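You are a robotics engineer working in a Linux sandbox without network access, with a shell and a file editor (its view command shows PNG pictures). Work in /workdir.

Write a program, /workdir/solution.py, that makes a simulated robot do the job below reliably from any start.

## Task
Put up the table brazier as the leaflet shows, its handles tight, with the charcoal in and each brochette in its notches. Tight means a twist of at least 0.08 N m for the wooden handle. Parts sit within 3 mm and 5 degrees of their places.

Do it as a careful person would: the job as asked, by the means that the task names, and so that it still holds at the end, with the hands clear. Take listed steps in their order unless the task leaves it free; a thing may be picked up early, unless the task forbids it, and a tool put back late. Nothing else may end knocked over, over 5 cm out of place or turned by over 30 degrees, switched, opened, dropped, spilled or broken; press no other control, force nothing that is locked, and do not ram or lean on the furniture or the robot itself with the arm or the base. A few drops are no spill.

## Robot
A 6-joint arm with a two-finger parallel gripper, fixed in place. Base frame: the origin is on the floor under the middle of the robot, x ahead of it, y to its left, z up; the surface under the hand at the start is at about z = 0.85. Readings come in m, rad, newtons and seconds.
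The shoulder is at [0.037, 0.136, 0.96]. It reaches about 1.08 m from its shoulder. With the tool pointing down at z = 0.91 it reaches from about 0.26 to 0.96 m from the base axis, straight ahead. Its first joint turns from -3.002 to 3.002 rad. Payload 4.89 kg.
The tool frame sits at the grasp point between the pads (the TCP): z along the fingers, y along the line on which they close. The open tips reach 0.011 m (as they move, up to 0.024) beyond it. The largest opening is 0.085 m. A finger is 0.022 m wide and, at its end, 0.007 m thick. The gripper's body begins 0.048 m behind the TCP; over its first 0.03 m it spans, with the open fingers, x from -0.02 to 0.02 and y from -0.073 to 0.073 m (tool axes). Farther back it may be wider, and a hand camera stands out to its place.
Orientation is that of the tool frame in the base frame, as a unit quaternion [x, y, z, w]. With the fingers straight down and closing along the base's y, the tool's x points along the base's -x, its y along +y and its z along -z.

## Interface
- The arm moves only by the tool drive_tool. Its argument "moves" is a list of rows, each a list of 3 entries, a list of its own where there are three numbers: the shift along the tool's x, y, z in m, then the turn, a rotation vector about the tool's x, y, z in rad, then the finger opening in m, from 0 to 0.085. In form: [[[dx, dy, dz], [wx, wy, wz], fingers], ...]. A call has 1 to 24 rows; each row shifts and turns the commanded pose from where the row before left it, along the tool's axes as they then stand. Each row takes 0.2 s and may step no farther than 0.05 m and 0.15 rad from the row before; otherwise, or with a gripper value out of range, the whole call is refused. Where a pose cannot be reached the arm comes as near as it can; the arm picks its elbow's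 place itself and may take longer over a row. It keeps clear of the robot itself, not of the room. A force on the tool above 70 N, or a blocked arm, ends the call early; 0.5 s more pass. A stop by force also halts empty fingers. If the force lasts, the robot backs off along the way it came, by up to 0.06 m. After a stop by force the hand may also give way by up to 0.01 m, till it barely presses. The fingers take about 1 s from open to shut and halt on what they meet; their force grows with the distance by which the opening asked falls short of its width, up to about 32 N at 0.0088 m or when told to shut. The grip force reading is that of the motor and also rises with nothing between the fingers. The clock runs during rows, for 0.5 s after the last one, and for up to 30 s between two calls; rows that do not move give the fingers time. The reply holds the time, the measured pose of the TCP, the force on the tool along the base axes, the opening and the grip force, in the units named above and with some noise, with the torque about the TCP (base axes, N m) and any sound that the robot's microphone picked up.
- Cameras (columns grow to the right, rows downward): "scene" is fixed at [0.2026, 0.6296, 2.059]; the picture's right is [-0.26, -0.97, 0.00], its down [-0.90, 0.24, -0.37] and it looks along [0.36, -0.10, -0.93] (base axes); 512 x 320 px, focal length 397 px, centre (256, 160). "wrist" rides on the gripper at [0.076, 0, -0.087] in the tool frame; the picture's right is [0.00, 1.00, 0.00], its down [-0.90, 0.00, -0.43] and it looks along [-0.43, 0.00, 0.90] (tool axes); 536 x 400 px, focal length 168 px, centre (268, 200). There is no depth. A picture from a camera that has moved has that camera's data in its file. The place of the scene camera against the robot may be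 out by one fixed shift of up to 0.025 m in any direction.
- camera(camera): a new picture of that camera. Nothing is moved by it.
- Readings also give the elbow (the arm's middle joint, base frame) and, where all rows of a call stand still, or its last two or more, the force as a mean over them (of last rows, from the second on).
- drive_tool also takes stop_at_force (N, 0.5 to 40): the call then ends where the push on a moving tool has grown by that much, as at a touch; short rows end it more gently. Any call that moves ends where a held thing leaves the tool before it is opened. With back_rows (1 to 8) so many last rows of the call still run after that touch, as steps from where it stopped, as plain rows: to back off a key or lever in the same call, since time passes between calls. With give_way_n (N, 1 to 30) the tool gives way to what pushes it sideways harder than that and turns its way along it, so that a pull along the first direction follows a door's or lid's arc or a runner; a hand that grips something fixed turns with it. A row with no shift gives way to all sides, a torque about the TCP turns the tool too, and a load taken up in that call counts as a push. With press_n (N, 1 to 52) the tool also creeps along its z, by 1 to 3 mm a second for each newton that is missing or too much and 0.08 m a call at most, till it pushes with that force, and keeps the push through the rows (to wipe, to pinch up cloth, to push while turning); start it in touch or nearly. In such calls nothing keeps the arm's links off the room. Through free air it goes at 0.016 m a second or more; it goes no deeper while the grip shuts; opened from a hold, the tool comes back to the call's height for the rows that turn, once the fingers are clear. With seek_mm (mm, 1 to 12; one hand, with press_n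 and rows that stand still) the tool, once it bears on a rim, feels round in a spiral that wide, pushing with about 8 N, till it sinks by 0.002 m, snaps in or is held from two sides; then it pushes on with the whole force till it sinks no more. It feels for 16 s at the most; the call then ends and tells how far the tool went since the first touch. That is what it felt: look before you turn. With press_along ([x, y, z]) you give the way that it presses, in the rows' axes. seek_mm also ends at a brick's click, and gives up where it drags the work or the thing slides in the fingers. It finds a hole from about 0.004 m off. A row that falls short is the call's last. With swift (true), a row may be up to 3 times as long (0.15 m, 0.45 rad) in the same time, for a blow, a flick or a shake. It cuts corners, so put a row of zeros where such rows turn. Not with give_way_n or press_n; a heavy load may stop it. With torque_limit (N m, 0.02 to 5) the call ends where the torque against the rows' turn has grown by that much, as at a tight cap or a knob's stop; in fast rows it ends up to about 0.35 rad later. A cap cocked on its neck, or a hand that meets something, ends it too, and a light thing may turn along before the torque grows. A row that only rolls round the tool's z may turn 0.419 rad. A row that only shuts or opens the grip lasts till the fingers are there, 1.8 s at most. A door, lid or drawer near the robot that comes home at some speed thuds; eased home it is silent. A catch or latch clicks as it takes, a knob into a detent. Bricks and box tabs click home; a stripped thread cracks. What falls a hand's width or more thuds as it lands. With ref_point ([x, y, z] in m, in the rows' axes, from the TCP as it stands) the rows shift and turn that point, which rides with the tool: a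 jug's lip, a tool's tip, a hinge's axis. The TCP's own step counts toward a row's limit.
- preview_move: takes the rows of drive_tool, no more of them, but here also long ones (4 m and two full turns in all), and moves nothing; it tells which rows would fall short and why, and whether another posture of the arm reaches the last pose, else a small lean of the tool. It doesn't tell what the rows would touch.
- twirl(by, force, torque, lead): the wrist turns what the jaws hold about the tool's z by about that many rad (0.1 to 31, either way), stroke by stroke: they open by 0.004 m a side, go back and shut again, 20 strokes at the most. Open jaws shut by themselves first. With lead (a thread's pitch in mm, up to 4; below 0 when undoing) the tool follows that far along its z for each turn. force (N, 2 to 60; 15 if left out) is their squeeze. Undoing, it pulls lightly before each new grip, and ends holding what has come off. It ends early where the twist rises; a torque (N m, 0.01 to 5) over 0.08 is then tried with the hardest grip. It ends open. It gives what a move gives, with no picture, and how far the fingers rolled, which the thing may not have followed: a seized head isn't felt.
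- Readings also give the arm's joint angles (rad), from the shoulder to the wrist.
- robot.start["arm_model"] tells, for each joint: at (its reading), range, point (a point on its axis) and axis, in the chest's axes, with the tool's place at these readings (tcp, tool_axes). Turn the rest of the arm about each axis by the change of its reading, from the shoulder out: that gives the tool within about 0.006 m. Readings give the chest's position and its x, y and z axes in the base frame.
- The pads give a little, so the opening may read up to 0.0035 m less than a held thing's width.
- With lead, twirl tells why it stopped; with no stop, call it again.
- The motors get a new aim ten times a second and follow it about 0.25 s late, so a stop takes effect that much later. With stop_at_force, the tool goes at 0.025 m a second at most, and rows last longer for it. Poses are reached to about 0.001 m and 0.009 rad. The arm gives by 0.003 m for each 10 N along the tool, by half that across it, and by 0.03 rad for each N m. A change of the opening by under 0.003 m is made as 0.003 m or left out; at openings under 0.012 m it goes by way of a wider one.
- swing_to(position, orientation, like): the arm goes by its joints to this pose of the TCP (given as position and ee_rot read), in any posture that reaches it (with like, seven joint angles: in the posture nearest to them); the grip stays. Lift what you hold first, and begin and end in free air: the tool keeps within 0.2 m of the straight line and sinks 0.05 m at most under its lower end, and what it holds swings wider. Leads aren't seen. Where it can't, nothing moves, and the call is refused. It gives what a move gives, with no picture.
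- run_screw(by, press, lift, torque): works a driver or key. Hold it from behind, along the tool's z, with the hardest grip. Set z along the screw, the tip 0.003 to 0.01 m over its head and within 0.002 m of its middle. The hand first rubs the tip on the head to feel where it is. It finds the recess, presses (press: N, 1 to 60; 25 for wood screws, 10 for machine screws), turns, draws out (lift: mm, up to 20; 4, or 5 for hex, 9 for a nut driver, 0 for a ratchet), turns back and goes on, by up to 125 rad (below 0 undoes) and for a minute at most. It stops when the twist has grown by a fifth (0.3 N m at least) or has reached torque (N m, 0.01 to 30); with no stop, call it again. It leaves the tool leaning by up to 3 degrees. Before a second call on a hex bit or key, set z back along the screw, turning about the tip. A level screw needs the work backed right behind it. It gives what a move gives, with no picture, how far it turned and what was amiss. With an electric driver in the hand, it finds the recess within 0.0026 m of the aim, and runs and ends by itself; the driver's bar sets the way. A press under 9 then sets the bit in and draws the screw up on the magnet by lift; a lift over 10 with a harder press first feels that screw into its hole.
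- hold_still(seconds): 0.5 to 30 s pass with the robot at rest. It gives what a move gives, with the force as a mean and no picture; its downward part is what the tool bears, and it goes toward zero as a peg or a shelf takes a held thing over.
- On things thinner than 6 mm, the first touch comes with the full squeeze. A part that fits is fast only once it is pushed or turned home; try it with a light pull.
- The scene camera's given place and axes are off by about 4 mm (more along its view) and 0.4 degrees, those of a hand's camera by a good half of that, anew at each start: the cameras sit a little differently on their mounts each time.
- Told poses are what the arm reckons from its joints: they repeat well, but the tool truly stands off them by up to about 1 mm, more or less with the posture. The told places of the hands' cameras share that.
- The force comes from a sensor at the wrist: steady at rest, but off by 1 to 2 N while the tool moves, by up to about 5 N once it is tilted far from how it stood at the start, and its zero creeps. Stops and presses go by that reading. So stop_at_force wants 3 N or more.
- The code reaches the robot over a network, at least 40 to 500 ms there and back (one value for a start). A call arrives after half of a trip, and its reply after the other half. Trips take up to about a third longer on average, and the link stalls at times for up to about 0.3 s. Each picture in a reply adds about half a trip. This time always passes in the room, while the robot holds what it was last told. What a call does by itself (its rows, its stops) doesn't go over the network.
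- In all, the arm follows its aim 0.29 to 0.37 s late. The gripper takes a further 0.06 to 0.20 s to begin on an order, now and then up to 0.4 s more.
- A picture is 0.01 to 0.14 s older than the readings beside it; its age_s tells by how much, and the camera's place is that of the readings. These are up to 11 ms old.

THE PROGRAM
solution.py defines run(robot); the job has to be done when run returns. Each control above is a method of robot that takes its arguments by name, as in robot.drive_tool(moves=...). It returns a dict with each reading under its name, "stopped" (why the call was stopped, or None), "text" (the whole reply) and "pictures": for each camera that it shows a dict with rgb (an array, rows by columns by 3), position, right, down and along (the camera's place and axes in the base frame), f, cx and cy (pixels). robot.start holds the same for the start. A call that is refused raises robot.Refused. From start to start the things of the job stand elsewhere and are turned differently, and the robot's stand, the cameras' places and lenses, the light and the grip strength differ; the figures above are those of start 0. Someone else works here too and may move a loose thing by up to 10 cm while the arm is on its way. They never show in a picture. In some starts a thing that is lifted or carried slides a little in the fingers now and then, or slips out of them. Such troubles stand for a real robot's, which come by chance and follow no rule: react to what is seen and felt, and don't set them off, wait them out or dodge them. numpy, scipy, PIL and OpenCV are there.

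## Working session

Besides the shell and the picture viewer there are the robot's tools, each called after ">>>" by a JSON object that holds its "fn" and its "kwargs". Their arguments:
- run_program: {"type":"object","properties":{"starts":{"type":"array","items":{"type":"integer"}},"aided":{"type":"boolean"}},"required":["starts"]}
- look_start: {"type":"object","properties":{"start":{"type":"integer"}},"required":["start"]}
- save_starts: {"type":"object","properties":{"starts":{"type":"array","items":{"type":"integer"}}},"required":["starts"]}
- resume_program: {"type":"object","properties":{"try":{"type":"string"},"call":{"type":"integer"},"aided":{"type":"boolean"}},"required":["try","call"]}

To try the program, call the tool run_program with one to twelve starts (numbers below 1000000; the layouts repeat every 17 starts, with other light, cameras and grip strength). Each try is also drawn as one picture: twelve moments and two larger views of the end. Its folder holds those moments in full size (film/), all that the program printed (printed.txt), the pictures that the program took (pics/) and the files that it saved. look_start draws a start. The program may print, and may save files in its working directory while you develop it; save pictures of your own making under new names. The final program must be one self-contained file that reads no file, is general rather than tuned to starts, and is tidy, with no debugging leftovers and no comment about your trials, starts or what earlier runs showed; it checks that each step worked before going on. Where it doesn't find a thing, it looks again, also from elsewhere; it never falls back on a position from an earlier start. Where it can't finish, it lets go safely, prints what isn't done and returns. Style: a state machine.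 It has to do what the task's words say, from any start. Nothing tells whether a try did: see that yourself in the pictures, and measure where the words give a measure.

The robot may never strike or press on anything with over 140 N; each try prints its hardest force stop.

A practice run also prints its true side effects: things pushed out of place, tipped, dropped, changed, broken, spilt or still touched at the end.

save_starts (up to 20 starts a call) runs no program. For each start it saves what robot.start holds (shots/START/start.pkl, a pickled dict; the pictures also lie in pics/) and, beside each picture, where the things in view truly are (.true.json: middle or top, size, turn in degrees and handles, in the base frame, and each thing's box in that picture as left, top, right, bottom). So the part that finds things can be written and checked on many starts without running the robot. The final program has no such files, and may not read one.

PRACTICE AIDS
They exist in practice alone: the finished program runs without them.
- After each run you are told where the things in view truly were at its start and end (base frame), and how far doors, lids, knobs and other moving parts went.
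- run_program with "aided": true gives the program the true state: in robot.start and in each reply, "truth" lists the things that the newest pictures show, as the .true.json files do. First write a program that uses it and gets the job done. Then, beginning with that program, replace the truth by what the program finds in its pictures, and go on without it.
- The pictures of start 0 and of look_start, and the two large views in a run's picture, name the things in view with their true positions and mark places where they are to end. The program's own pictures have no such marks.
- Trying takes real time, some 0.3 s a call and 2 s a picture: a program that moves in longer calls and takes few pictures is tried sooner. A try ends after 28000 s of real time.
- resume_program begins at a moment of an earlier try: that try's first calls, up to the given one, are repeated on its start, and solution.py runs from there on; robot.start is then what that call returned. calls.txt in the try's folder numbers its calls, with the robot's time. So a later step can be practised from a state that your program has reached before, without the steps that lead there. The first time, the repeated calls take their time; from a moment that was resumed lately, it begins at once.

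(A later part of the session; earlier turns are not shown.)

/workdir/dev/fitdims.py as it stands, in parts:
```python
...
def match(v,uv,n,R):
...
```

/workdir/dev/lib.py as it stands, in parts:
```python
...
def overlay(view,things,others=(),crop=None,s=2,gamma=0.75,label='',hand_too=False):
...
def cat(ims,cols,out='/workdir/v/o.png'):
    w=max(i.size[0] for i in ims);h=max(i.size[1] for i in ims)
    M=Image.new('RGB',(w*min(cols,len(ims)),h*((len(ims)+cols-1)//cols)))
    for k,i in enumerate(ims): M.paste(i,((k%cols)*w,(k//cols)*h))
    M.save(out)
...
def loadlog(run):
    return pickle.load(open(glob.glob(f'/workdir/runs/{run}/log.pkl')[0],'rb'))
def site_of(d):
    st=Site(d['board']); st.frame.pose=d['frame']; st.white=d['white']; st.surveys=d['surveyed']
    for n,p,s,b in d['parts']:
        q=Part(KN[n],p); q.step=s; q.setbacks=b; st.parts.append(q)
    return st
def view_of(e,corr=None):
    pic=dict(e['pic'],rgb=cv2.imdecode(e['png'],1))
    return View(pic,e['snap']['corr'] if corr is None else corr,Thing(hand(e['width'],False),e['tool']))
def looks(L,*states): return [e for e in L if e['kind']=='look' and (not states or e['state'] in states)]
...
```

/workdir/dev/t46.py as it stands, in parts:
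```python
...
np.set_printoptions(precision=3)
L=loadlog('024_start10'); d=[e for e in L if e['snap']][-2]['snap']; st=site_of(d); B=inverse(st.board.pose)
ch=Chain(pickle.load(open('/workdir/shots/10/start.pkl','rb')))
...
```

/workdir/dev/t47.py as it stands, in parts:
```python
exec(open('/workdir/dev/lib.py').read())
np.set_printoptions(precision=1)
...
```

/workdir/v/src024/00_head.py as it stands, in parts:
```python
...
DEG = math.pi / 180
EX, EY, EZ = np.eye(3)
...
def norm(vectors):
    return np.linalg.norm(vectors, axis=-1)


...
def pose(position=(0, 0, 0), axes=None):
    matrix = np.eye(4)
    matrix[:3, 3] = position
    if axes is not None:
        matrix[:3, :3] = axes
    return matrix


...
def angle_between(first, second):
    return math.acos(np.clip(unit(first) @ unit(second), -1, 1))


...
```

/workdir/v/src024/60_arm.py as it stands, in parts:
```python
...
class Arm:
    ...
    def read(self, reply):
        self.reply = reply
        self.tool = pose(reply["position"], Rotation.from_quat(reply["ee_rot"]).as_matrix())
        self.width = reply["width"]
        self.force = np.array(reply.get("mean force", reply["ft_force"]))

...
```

```bash
cd /workdir; cat > dev/t48.py <<'E'
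import glob,re
import numpy as np
n=0
for f in sorted(glob.glob('/workdir/runs/0[12][4-9]_start*/verbose.txt')):
    if int(f.split('/')[3][:3])<17: continue
    step=None
    for l in open(f):
        m=re.match(r'\d+ step (\d+) (\w+)',l)
        if m: step=m.group(1)+m.group(2)
        if l.startswith('   held'):
            n+=1
            g=[np.array(x.split(),float) for x in re.findall(r'\[([^\]]*)\]',l)]
            if abs(g[1][1])>3 or np.linalg.norm(g[0])>2.5 or (len(g)>2 and np.linalg.norm(g[2])>2.8): print(f.split('/')[3][1:].replace('_start',' '),step,l.strip()[5:].replace('  ',' '))
print(n)
E
python3 dev/t48.py | cut -c1-120
```

```text
17 0 7briquette 290 [-2. -0.3 -1.4] [0. 5.8] sup 0.77 w 26.5 f 8 err [-0.3 -0.4 -1.6] t90
17 0 12handle 595 [-0.8 -0.1 2. ] [-0. -7.3] sup 0.66 w 29.1 f 32
17 0 13handle 671 [-4.6 -0.  3. ] [ 0. -0.1] sup 0.46 w 29.1 f 32
17 10 0ash 56 [ 0. -1. 0.] [-3.6 -0. ] sup 0.27 w 4.3 f 19 err [-0.7 0.6 11.6] t6
17 10 7briquette 269 [1.3 0.1 0.5] [-0. -6.9] sup 0.66 w 26.9 f 6 err [ 0.7 -0.6 1.7] t2
17 10 8end 314 [-0.  0.7 -0. ] [ 0. -0.] sup 0.65 w 2.7 f 18 err [ 0. -0.9 4.4] t0
17 12 0ash 62 [-4.5 -0.9 -1.4] [-0.9 10.7] sup 0.72 w 3.0 f 16 err [-0.9 0.6 -1.6] t11
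17 12 10notched 348 [-0. -0.1 0. ] [0. 0.] sup 0.67 w 2.7 f 16 err [ 0.9 -1.9 4.7] t5
17 12 10notched 356 [-0.  0.1 0. ] [ 0. -0.] sup 0.63 w 2.7 f 16 err [ 1.3 -3.7 8.7] t11
17 12 10notched 362 [-0. -0.1 -0. ] [-0. 0.] sup 0.68 w 2.7 f 16 err [-0. -4.7 8.9] t11
17 12 10notched 369 [-0. 0. 0.] [ 0. -0.] sup 0.65 w 2.7 f 16 err [ 0.9 -3.8 8.9] t12
17 12 10notched 373 [-0. 0. -0.] [0. 0.] sup 0.78 w 2.7 f 16 err [ 0.2 -2.2 5.6] t6
17 15 0ash 148 [0.3 2.3 0.1] [ 4.3 -0. ] sup 0.26 w 3.1 f 31 err [ 0.  0.6 -6.6] t2
17 15 0ash 172 [-7.8 1.7 -9.1] [2.2 0.1] sup 0.38 w 3.1 f 30 err [ -0.3 -0.8 -14.4] t2
17 15 0ash 174 [-0.5 1.3 -3.6] [ 2. -8.3] sup 0.47 w 3.1 f 30 err [ 0.4 -2.2 -5.6] t2
17 15 0ash 176 [0.3 1.8 0.1] [ 3.6 -0. ] sup 0.22 w 3.1 f 30 err [-0.1 -1. -6.8] t8
17 15 0ash 199 [0.1 2.2 0.1] [ 4. -0.] sup 0.24 w 3.1 f 30 err [ 0.1 -0.2 -6.6] t2
17 15 0ash 201 [-0.5 1.4 -3.6] [ 1.9 -8.3] sup 0.50 w 3.1 f 31 err [ 0.2 -1.9 -6.1] t2
17 15 0ash 203 [0.3 1.8 0.1] [ 3.7 -0. ] sup 0.24 w 3.1 f 30 err [-0.1 -0.9 -7.2] t8
17 15 0ash 225 [0.1 2.1 0.1] [ 4.2 -0. ] sup 0.29 w 3.1 f 30 err [-0.3 -0.4 -6.3] t2
17 15 0ash 227 [0.2 2.2 0.1] [ 4.4 -0. ] sup 0.26 w 3.1 f 30 err [-0.5 -0.9 -6.5] t2
17 15 0ash 229 [0.2 2.1 0.1] [ 4.4 -0. ] sup 0.25 w 3.1 f 31 err [ 0.1 -1. -6.8] t3
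17 15 0ash 256 [0.2 2.3 0.1] [ 4.4 -0. ] sup 0.26 w 3.1 f 30 err [-0.1 -0.7 -5.8] t2
17 16 0ash 52 [ 4.3 -0.1 0.8] [ -0.7 -13.7] sup 0.54 w 3.2 f 16 err [-1.4 -2.8 -5.6] t7
17 16 0ash 56 [-7.5 0.1 -6.1] [-0.6 -0.8] sup 0.40 w 3.2 f 17 err [ 0.1  0.8 -12.8] t12
17 16 12handle 432 [-0.6 -0.4 1.6] [-0. -6.4] sup 0.65 w 29.3 f 20
17 2 0ash 60 [ 6.8 -1. -5.9] [ -2.7 -28.6] sup 0.51 w 3.2 f 26 err [ -9.3 -6. -17.7] t8
17 2 0ash 63 [ 0.1 -0.9 0. ] [-2.8 -0. ] sup 0.24 w 3.2 f 26 err [ -1.6  0.8 -10.6] t29
17 2 7briquette 312 [-3.4 -0.3 -2.1] [0. 0.] sup 0.35 w 26.5 f 8 err [-2.4 -0.8 -0.5] t7
17 2 7briquette 344 [-0.3 0.2 -3.5] [-0. -0.] sup 0.46 w 27.5 f 11 err [ 1.4 1.7 -1.4] t7
17 2 7briquette 346 [ 0. -0. 0.] [-0. 0.] sup 0.21 w 27.5 f 11 err [2.2 1.9 1.5] t14
17 2 7briquette 351 [ 0.7 0.8 -4.1] [-0. -0.] sup 0.43 w 27.5 f 10 err [ 2.4 0.8 -2.9] t12
17 2 12handle 651 [-2.2 -0.5 1.4] [ 0. -0.1] sup 0.43 w 29.2 f 30
17 3 1grate 83 [-1.2 0.2 -4.1] [-0.  0.6] sup 0.59 w 3.9 f 38 err [-0.4 -0.4 -0.1] t1
17 3 3briquette 145 [ 0. -0.7 -3.8] [ 0. -0.] sup 0.58 w 26.5 f 9 err [ 0.1 -0.4 -0.6] t0
17 3 13handle 545 [ 0.1 -0.5 -2.7] [-0. 0.] sup 0.67 w 29.3 f 41
17 3 16pepper 638 [ 0. -0.5 0. ] [ 0. -0.] sup 0.48 w 12.1 f 19 err [-0.1 -0.4 5.3] t12
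17 3 16pepper 642 [ 0. -0.5 0. ] [ 0. -0.] sup 0.50 w 12.1 f 18 err [-0.4 -0.2 5.4] t11
17 4 7briquette 259 [-1.4 0.1 -2.2] [-0.  6.1] sup 0.61 w 26.7 f 7 err [-1.1 0. -2.6] t90
17 4 7briquette 262 [-1.5 0. -0. ] [-0.  4.7] sup 0.64 w 26.7 f 8 err [-0.2 -0.  0.9] t5
17 4 13handle 480 [-2.3 0.3 1.4] [ 0. -0.1] sup 0.59 w 29.3 f 20
17 7 0ash 51 [ -7.6 -1.3 -11.1] [-1.6 -0.3] sup 0.52 w 3.3 f 37 err [ 0.5 -0.7 -14.1] t9
17 7 0ash 54 [-8.1 -1.4 -9.6] [-1.9 -0.2] sup 0.54 w 3.3 f 37 err [ -1.3  0.8 -12.9] t1
17 7 13handle 519 [-0.2 0.2 0.7] [-0.  3.9] sup 0.79 w 29.7 f 42
17 8 0ash 54 [4.6 2.1 0.2] [ 6.2 -12.3] sup 0.43 w 4.3 f 18 err [ 5.5 0.3 13.6] t6
17 8 12handle 441 [-2.2 -0.2 1.4] [ 0. -0.1] sup 0.48 w 29.2 f 21
17 8 13handle 516 [-0.2 -0.4 1.6] [ 0. -7.] sup 0.60 w 29.2 f 20
17 9 0ash 52 [ 1.1 -1.3 -7.6] [ -2.4 -19.2] sup 0.47 w 3.2 f 22 err [ -3.2 -3.3 -11.7] t7
17 9 0ash 55 [-0.8 -1. -1.8] [-1.4 -8.6] sup 0.48 w 3.2 f 23 err [-1.7 -0. -6.6] t19
18 0 3briquette 133 [ 0.9 0.3 -4.9] [0. 0.] sup 0.69 w 26.5 f 8 err [-0.1 -0.3 0. ] t0
18 0 9end 341 [-0.  0.8 -0. ] [0. 0.] sup 0.67 w 2.3 f 26 err [-2.5 -0.4 5.5] t130
18 0 9end 346 [ 0.  0.5 -0. ] [0. 0.] sup 0.73 w 2.1 f 26 err [ 0.7 -0.1 5.5] t180
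18 0 11notched 445 [ 0.  0.6 -0. ] [0. 0.] sup 0.86 w 2.9 f 27 err [-3.1 -0.6 4. ] t53
18 0 11notched 450 [-0. -0.2 0. ] [ 0. -0.] sup 0.82 w 2.9 f 28 err [ 1.7 -0.1 4.6] t2
18 0 12handle 499 [-0.  0.2 -7.5] [0. 0.] sup 0.68 w 28.9 f 32
18 0 12handle 503 [-0.1 -0.3 -7.7] [ 0. -0.] sup 0.60 w 28.9 f 32
18 1 0ash 53 [-0.5 -0.2 0.1] [-0.3 0. ] sup 0.73 w 2.9 f 18 err [ 0.8 0.8 -2.8] t5
18 1 0ash 56 [-0.3 -0.2 0.1] [-0.6 -0. ] sup 0.69 w 3.2 f 19 err [ 0.1 1.9 -3.4] t1
18 10 0ash 56 [-0. -0.9 0. ] [-3.4 0. ] sup 0.32 w 4.7 f 20 err [-0.4 1.5 13.6] t6
18 10 10notched 355 [ 0. -0.7 -0. ] [-0. 0.] sup 0.72 w 2.7 f 18 err [ 0.3 -0.7 21.9] t1
18 10 11notched 434 [ 0. -0.4 0. ] [-0. -0.] sup 0.62 w 2.7 f 18 err [-0.  0.6 3.9] t3
18 10 12handle 526 [ 0. -0. -2.7] [-0. 0.] sup 0.70 w 29.3 f 22
18 10 14kefta 609 [ 0.  0.4 -0. ] [-0. -0.] sup 0.56 w 12.5 f 9 err [-0.4 0.  2.9] t5
18 11 16pepper 694 [-0. -0. 0.] [0. 0.] sup 0.51 w 11.8 f 16 err [-0.9 0.7 3.6] t8
18 12 0ash 62 [-4.1 -1.8 -1.1] [-1.7 13. ] sup 0.65 w 3.0 f 16 err [-1.  0.6 0. ] t12
18 12 0ash 67 [-7.2 -1.4 -0.1] [-1.6 24.2] sup 0.75 w 3.0 f 16 err [-0.3 2.5 -1.1] t12
18 12 9end 435 [-0.  0.9 -0. ] [-0. -0.] sup 0.75 w 2.7 f 15 err [-2.5 0.2 1.6] t123
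18 12 9end 440 [ 0. -0.1 0. ] [-0. 0.] sup 0.64 w 2.7 f 15 err [0.2 0.5 3.5] t179
18 12 11notched 538 [-0.  0.3 -0. ] [0. 0.] sup 0.77 w 3.0 f 16 err [-1.7 -0.1 5. ] t50
18 13 0ash 50 [ 3.3 -0.9 -2.5] [ -2.4 -18.2] sup 0.45 w 3.2 f 21 err [ -3.1 -4.6 -12.4] t8
18 13 0ash 54 [ 0. -1.2 0. ] [-2.7 0. ] sup 0.29 w 3.2 f 21 err [-0.7 0.6 -8.3] t19
18 13 15chicken 606 [ 4.9 0.1 -0.3] [ 0. -16.2] sup 0.64 w 12.4 f 12 err [-0.5 -0.1 0.2] t20
18 14 10notched 360 [0. 0.3 0. ] [0. 0.] sup 0.77 w 2.9 f 39 err [ 0.4 -1.6 3.5] t3
18 14 13handle 475 [-0.2 -0.5 1.4] [-0. -6.3] sup 0.67 w 29.2 f 44
18 15 0ash 56 [-8.6 1.8 -9.1] [2. 1.2] sup 0.56 w 3.1 f 30 err [ -1.5 -0.6 -13.1] t1
18 5 0ash 64 [-4.3 -0.8 -1.6] [-1. 11.5] sup 0.77 w 3.2 f 34 err [-0.6 1. -1.1] t11
18 5 11notched 441 [ 0. -0.2 -0. ] [0. 0.] sup 0.88 w 2.9 f 33 err [ 0.2 -1.9 2.4] t4
18 5 11notched 456 [ 0.  0.2 -0. ] [0. 0.] sup 0.86 w 2.9 f 34 err [-0.3 -2.  2.8] t4
18 7 0ash 53 [0.2 1.9 0.1] [ 4.1 -0. ] sup 0.24 w 3.3 f 38 err [ 0.2 -0.2 -7.1] t6
18 7 0ash 57 [ 0.  1.5 -3. ] [ 2.2 -8.5] sup 0.43 w 3.3 f 37 err [-2.3 -0.3 -5.8] t3
18 8 0ash 86 [-4.4 0.7 -2.6] [ 0.7 12.9] sup 0.61 w 3.2 f 17 err [ 1.5 3.5 -0.8] t12
18 8 9end 380 [-0.  0.8 -0. ] [0. 0.] sup 0.72 w 2.9 f 17 err [-3.1 -0.5 1.9] t57
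18 8 9end 385 [-0.  0.3 0. ] [-0. 0.] sup 0.57 w 2.9 f 16 err [-0.4 0.8 4.7] t1
18 8 11notched 567 [-0.  0.5 -0. ] [ 0. -0.] sup 0.68 w 3.2 f 17 err [-1.  0.1 7.3] t46
18 8 11notched 572 [ 0. -0.9 -0. ] [0. 0.] sup 0.79 w 2.9 f 16 err [1.1 0.1 5.3] t3
24 1 0ash 52 [-0.2 -0.8 -0. ] [-1. 0.] sup 0.68 w 2.9 f 19 err [ 1.3 1.4 -3. ] t5
24 1 0ash 55 [-0.2 -0.5 -0. ] [-1.1 0.1] sup 0.69 w 3.2 f 18 err [-0.5 1.5 -3.6] t1
24 1 10notched 398 [-0. -0.5 -0. ] [-0. -0.] sup 0.59 w 3.2 f 19 err [-0.1 14.5 5.3] t8
24 1 10notched 401 [-0.  0.3 0. ] [ 0. -0.] sup 0.58 w 2.9 f 19 err [ 0.6 14.6 6.5] t4
24 1 10notched 409 [0. 0.1 0. ] [ 0. -0.] sup 0.21 w 2.9 f 19 err [ -0.2 19.5 -10.6] t12
24 1 10notched 417 [ 0. -0.3 0. ] [-0. -0.] sup 0.32 w 2.9 f 18 err [ 0.4 19. -10. ] t13
24 1 10notched 426 [0. 0.4 0. ] [ 0. -0.] sup 0.42 w 2.9 f 19 err [ 0.7 19.4 -10.1] t12
24 1 10notched 429 [ 0. -0.2 0. ] [-0. -0.] sup 0.57 w 2.9 f 18 err [ 0.6 19. -10.2] t12
24 1 10notched 448 [-0.  0.2 -0. ] [0. 0.] sup 0.83 w 2.9 f 19 err [ 0.4 21.9 1. ] t0
24 1 10notched 451 [-0. -0.1 0. ] [ 0. -0.] sup 0.62 w 2.9 f 19 err [ 0.2 21.6 1.8] t0
24 10 0ash 62 [-5.4 -0.6 -6.7] [-2.1 -1. ] sup 0.48 w 3.1 f 18 err [ -2.2 -1.6 -11.8] t7
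24 10 0ash 65 [-7.2 -0.9 -8.6] [-2.2 -0.3] sup 0.44 w 3.5 f 18 err [ -2.6  0.7 -13.4] t1
24 10 4briquette 251 [-0. -0.2 -0. ] [ 0. -0.] sup 0.11 w 26.9 f 7 err [-3.4 -2.2 -6.5] t22
24 10 4briquette 329 [ 0. -0.1 -3.2] [ 0. -0.] sup 0.51 w 26.5 f 6 err [-0. -0. 1.] t180
24 10 7briquette 513 [ 2.  0.2 -4. ] [-0.  0.1] sup 0.71 w 26.5 f 6 err [ 0.1 -0.3 -3.2] t90
24 14 10notched 405 [0. 0. 0.] [-0. 0.] sup 0.71 w 2.9 f 39 err [-0.2 -2.  2.1] t2
24 15 11notched 490 [4.6 0.8 2.1] [ 0. -23.] sup 0.44 w 60.1 f 20 err [-3.3 -0.8 9.5] t76
24 16 0ash 58 [ 4.6 -0.8 -3.5] [ -1.8 -22.7] sup 0.56 w 3.2 f 16 err [ 0.  -6.9 -21.4] t1
24 4 3briquette 167 [-0.1 -0.1 -0.1] [0. 0.] sup 0.54 w 26.7 f 7 err [-0.4 0.1 21.7] t0
24 5 0ash 66 [-4.7 -0.9 -1.7] [-0.7 11. ] sup 0.74 w 3.2 f 34 err [-1.2 1. -1.4] t11
24 6 7briquette 308 [ 1.9 0.1 -3.4] [-0. 0.] sup 0.76 w 26.5 f 9 err [ 0.5 0.6 -3.3] t90
24 6 19kefta 1084 [ 2. -0.1 0.9] [-0. -6.7] sup 0.58 w 12.2 f 11
24 6 19kefta 1088 [2.7 0.5 0.8] [-0. -7.2] sup 0.78 w 12.2 f 11
24 7 0ash 51 [ -7.2  1.3 -10.3] [2.1 0.3] sup 0.39 w 3.3 f 38 err [ 0.6  0.1 -14.6] t7
24 7 0ash 55 [-0.4 1.4 -3.5] [ 1.9 -8.6] sup 0.52 w 3.3 f 38 err [-2.5 -0.5 -5.9] t1
24 8 8end 324 [0. 0.2 0. ] [0. 0.] sup 0.66 w 2.9 f 16 err [-0.7 0.2 -4.9] t5
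1539
```

```bash
cd /workdir; cat > dev/t49.py <<'E'
exec(open('/workdir/dev/lib.py').read())
np.set_printoptions(precision=1)
ims=[]
for run in ('024_start7','024_start10','024_start16','018_start10'):
    L=loadlog(run); E=[e for e in looks(L,'PICK','CARRY','SET') if e['snap']['step']==0]; k=[e['state'] for e in E].index('CARRY')
    for e in E[k-1:k+2]:
        d=e['snap']; st=site_of(d); p=st.parts[d['part']]; v=view_of(e); tr=[x for x in e['truth'] if x['name']=='ash pan'][0]
        if e['state']!='PICK': p.pose=e['tool']@d['taken']
        print(run,e['call'],e['state'],'est-true',(p.middle-tr['centre'])*1e3,tr['tilt'],'%.1f'%(angle_between(p.pose[:3,2],EZ)/DEG),'grasp',d['plan'][1][0][:3,3]*1e3,'w %.1f'%(e['width']*1e3))
        if e['state']!='SET': ims.append(overlay(v,[p],crop=(70,0,466,300),s=1.1,label=f'{run} {e["call"]}'))
cat(ims,4)
E
python3 dev/t49.py
```

```text
024_start7 47 PICK est-true [ 0.8 -0.2 -1.3] 7 6.9 grasp [103.5   9.6  31.1] w 16.7
024_start7 51 CARRY est-true [ 0.1 -0.3  2.3] 7 6.9 grasp [103.5   9.6  31.1] w 3.3
024_start7 55 SET est-true [-0.4 -0.6  2.4] 1 2.8 grasp [103.5   9.6  31.1] w 3.3
024_start10 56 PICK est-true [ 0.4  1.5 -4.8] 5 4.9 grasp [103.5 -29.6  31.1] w 16.8
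024_start10 62 CARRY est-true [-3.1  0.6  2.1] 7 5.3 grasp [103.5 -29.6  31.1] w 3.1
024_start10 65 SET est-true [-3.2  0.8  3.2] 1 2.8 grasp [103.5 -29.6  31.1] w 3.5
024_start16 48 PICK est-true [ 0.1  1.2 -2. ] 6 6.1 grasp [49.6 41.  31.1] w 17.3
024_start16 54 CARRY est-true [1.  0.8 0.3] 7 6.0 grasp [49.6 41.  31.1] w 3.2
024_start16 58 SET est-true [-0.1  0.8 -0. ] 1 0.2 grasp [49.6 41.  31.1] w 3.2
018_start10 49 PICK est-true [ 0.2  2.4 -2.3] 5 5.3 grasp [103.5 -29.6  31.1] w 16.8
018_start10 53 CARRY est-true [-2.4  2.6  8.8] 10 5.7 grasp [103.5 -29.6  31.1] w 3.5
018_start10 56 SET est-true [-1.1  1.8 21.5] 6 5.1 grasp [103.5 -29.6  31.1] w 4.7
```

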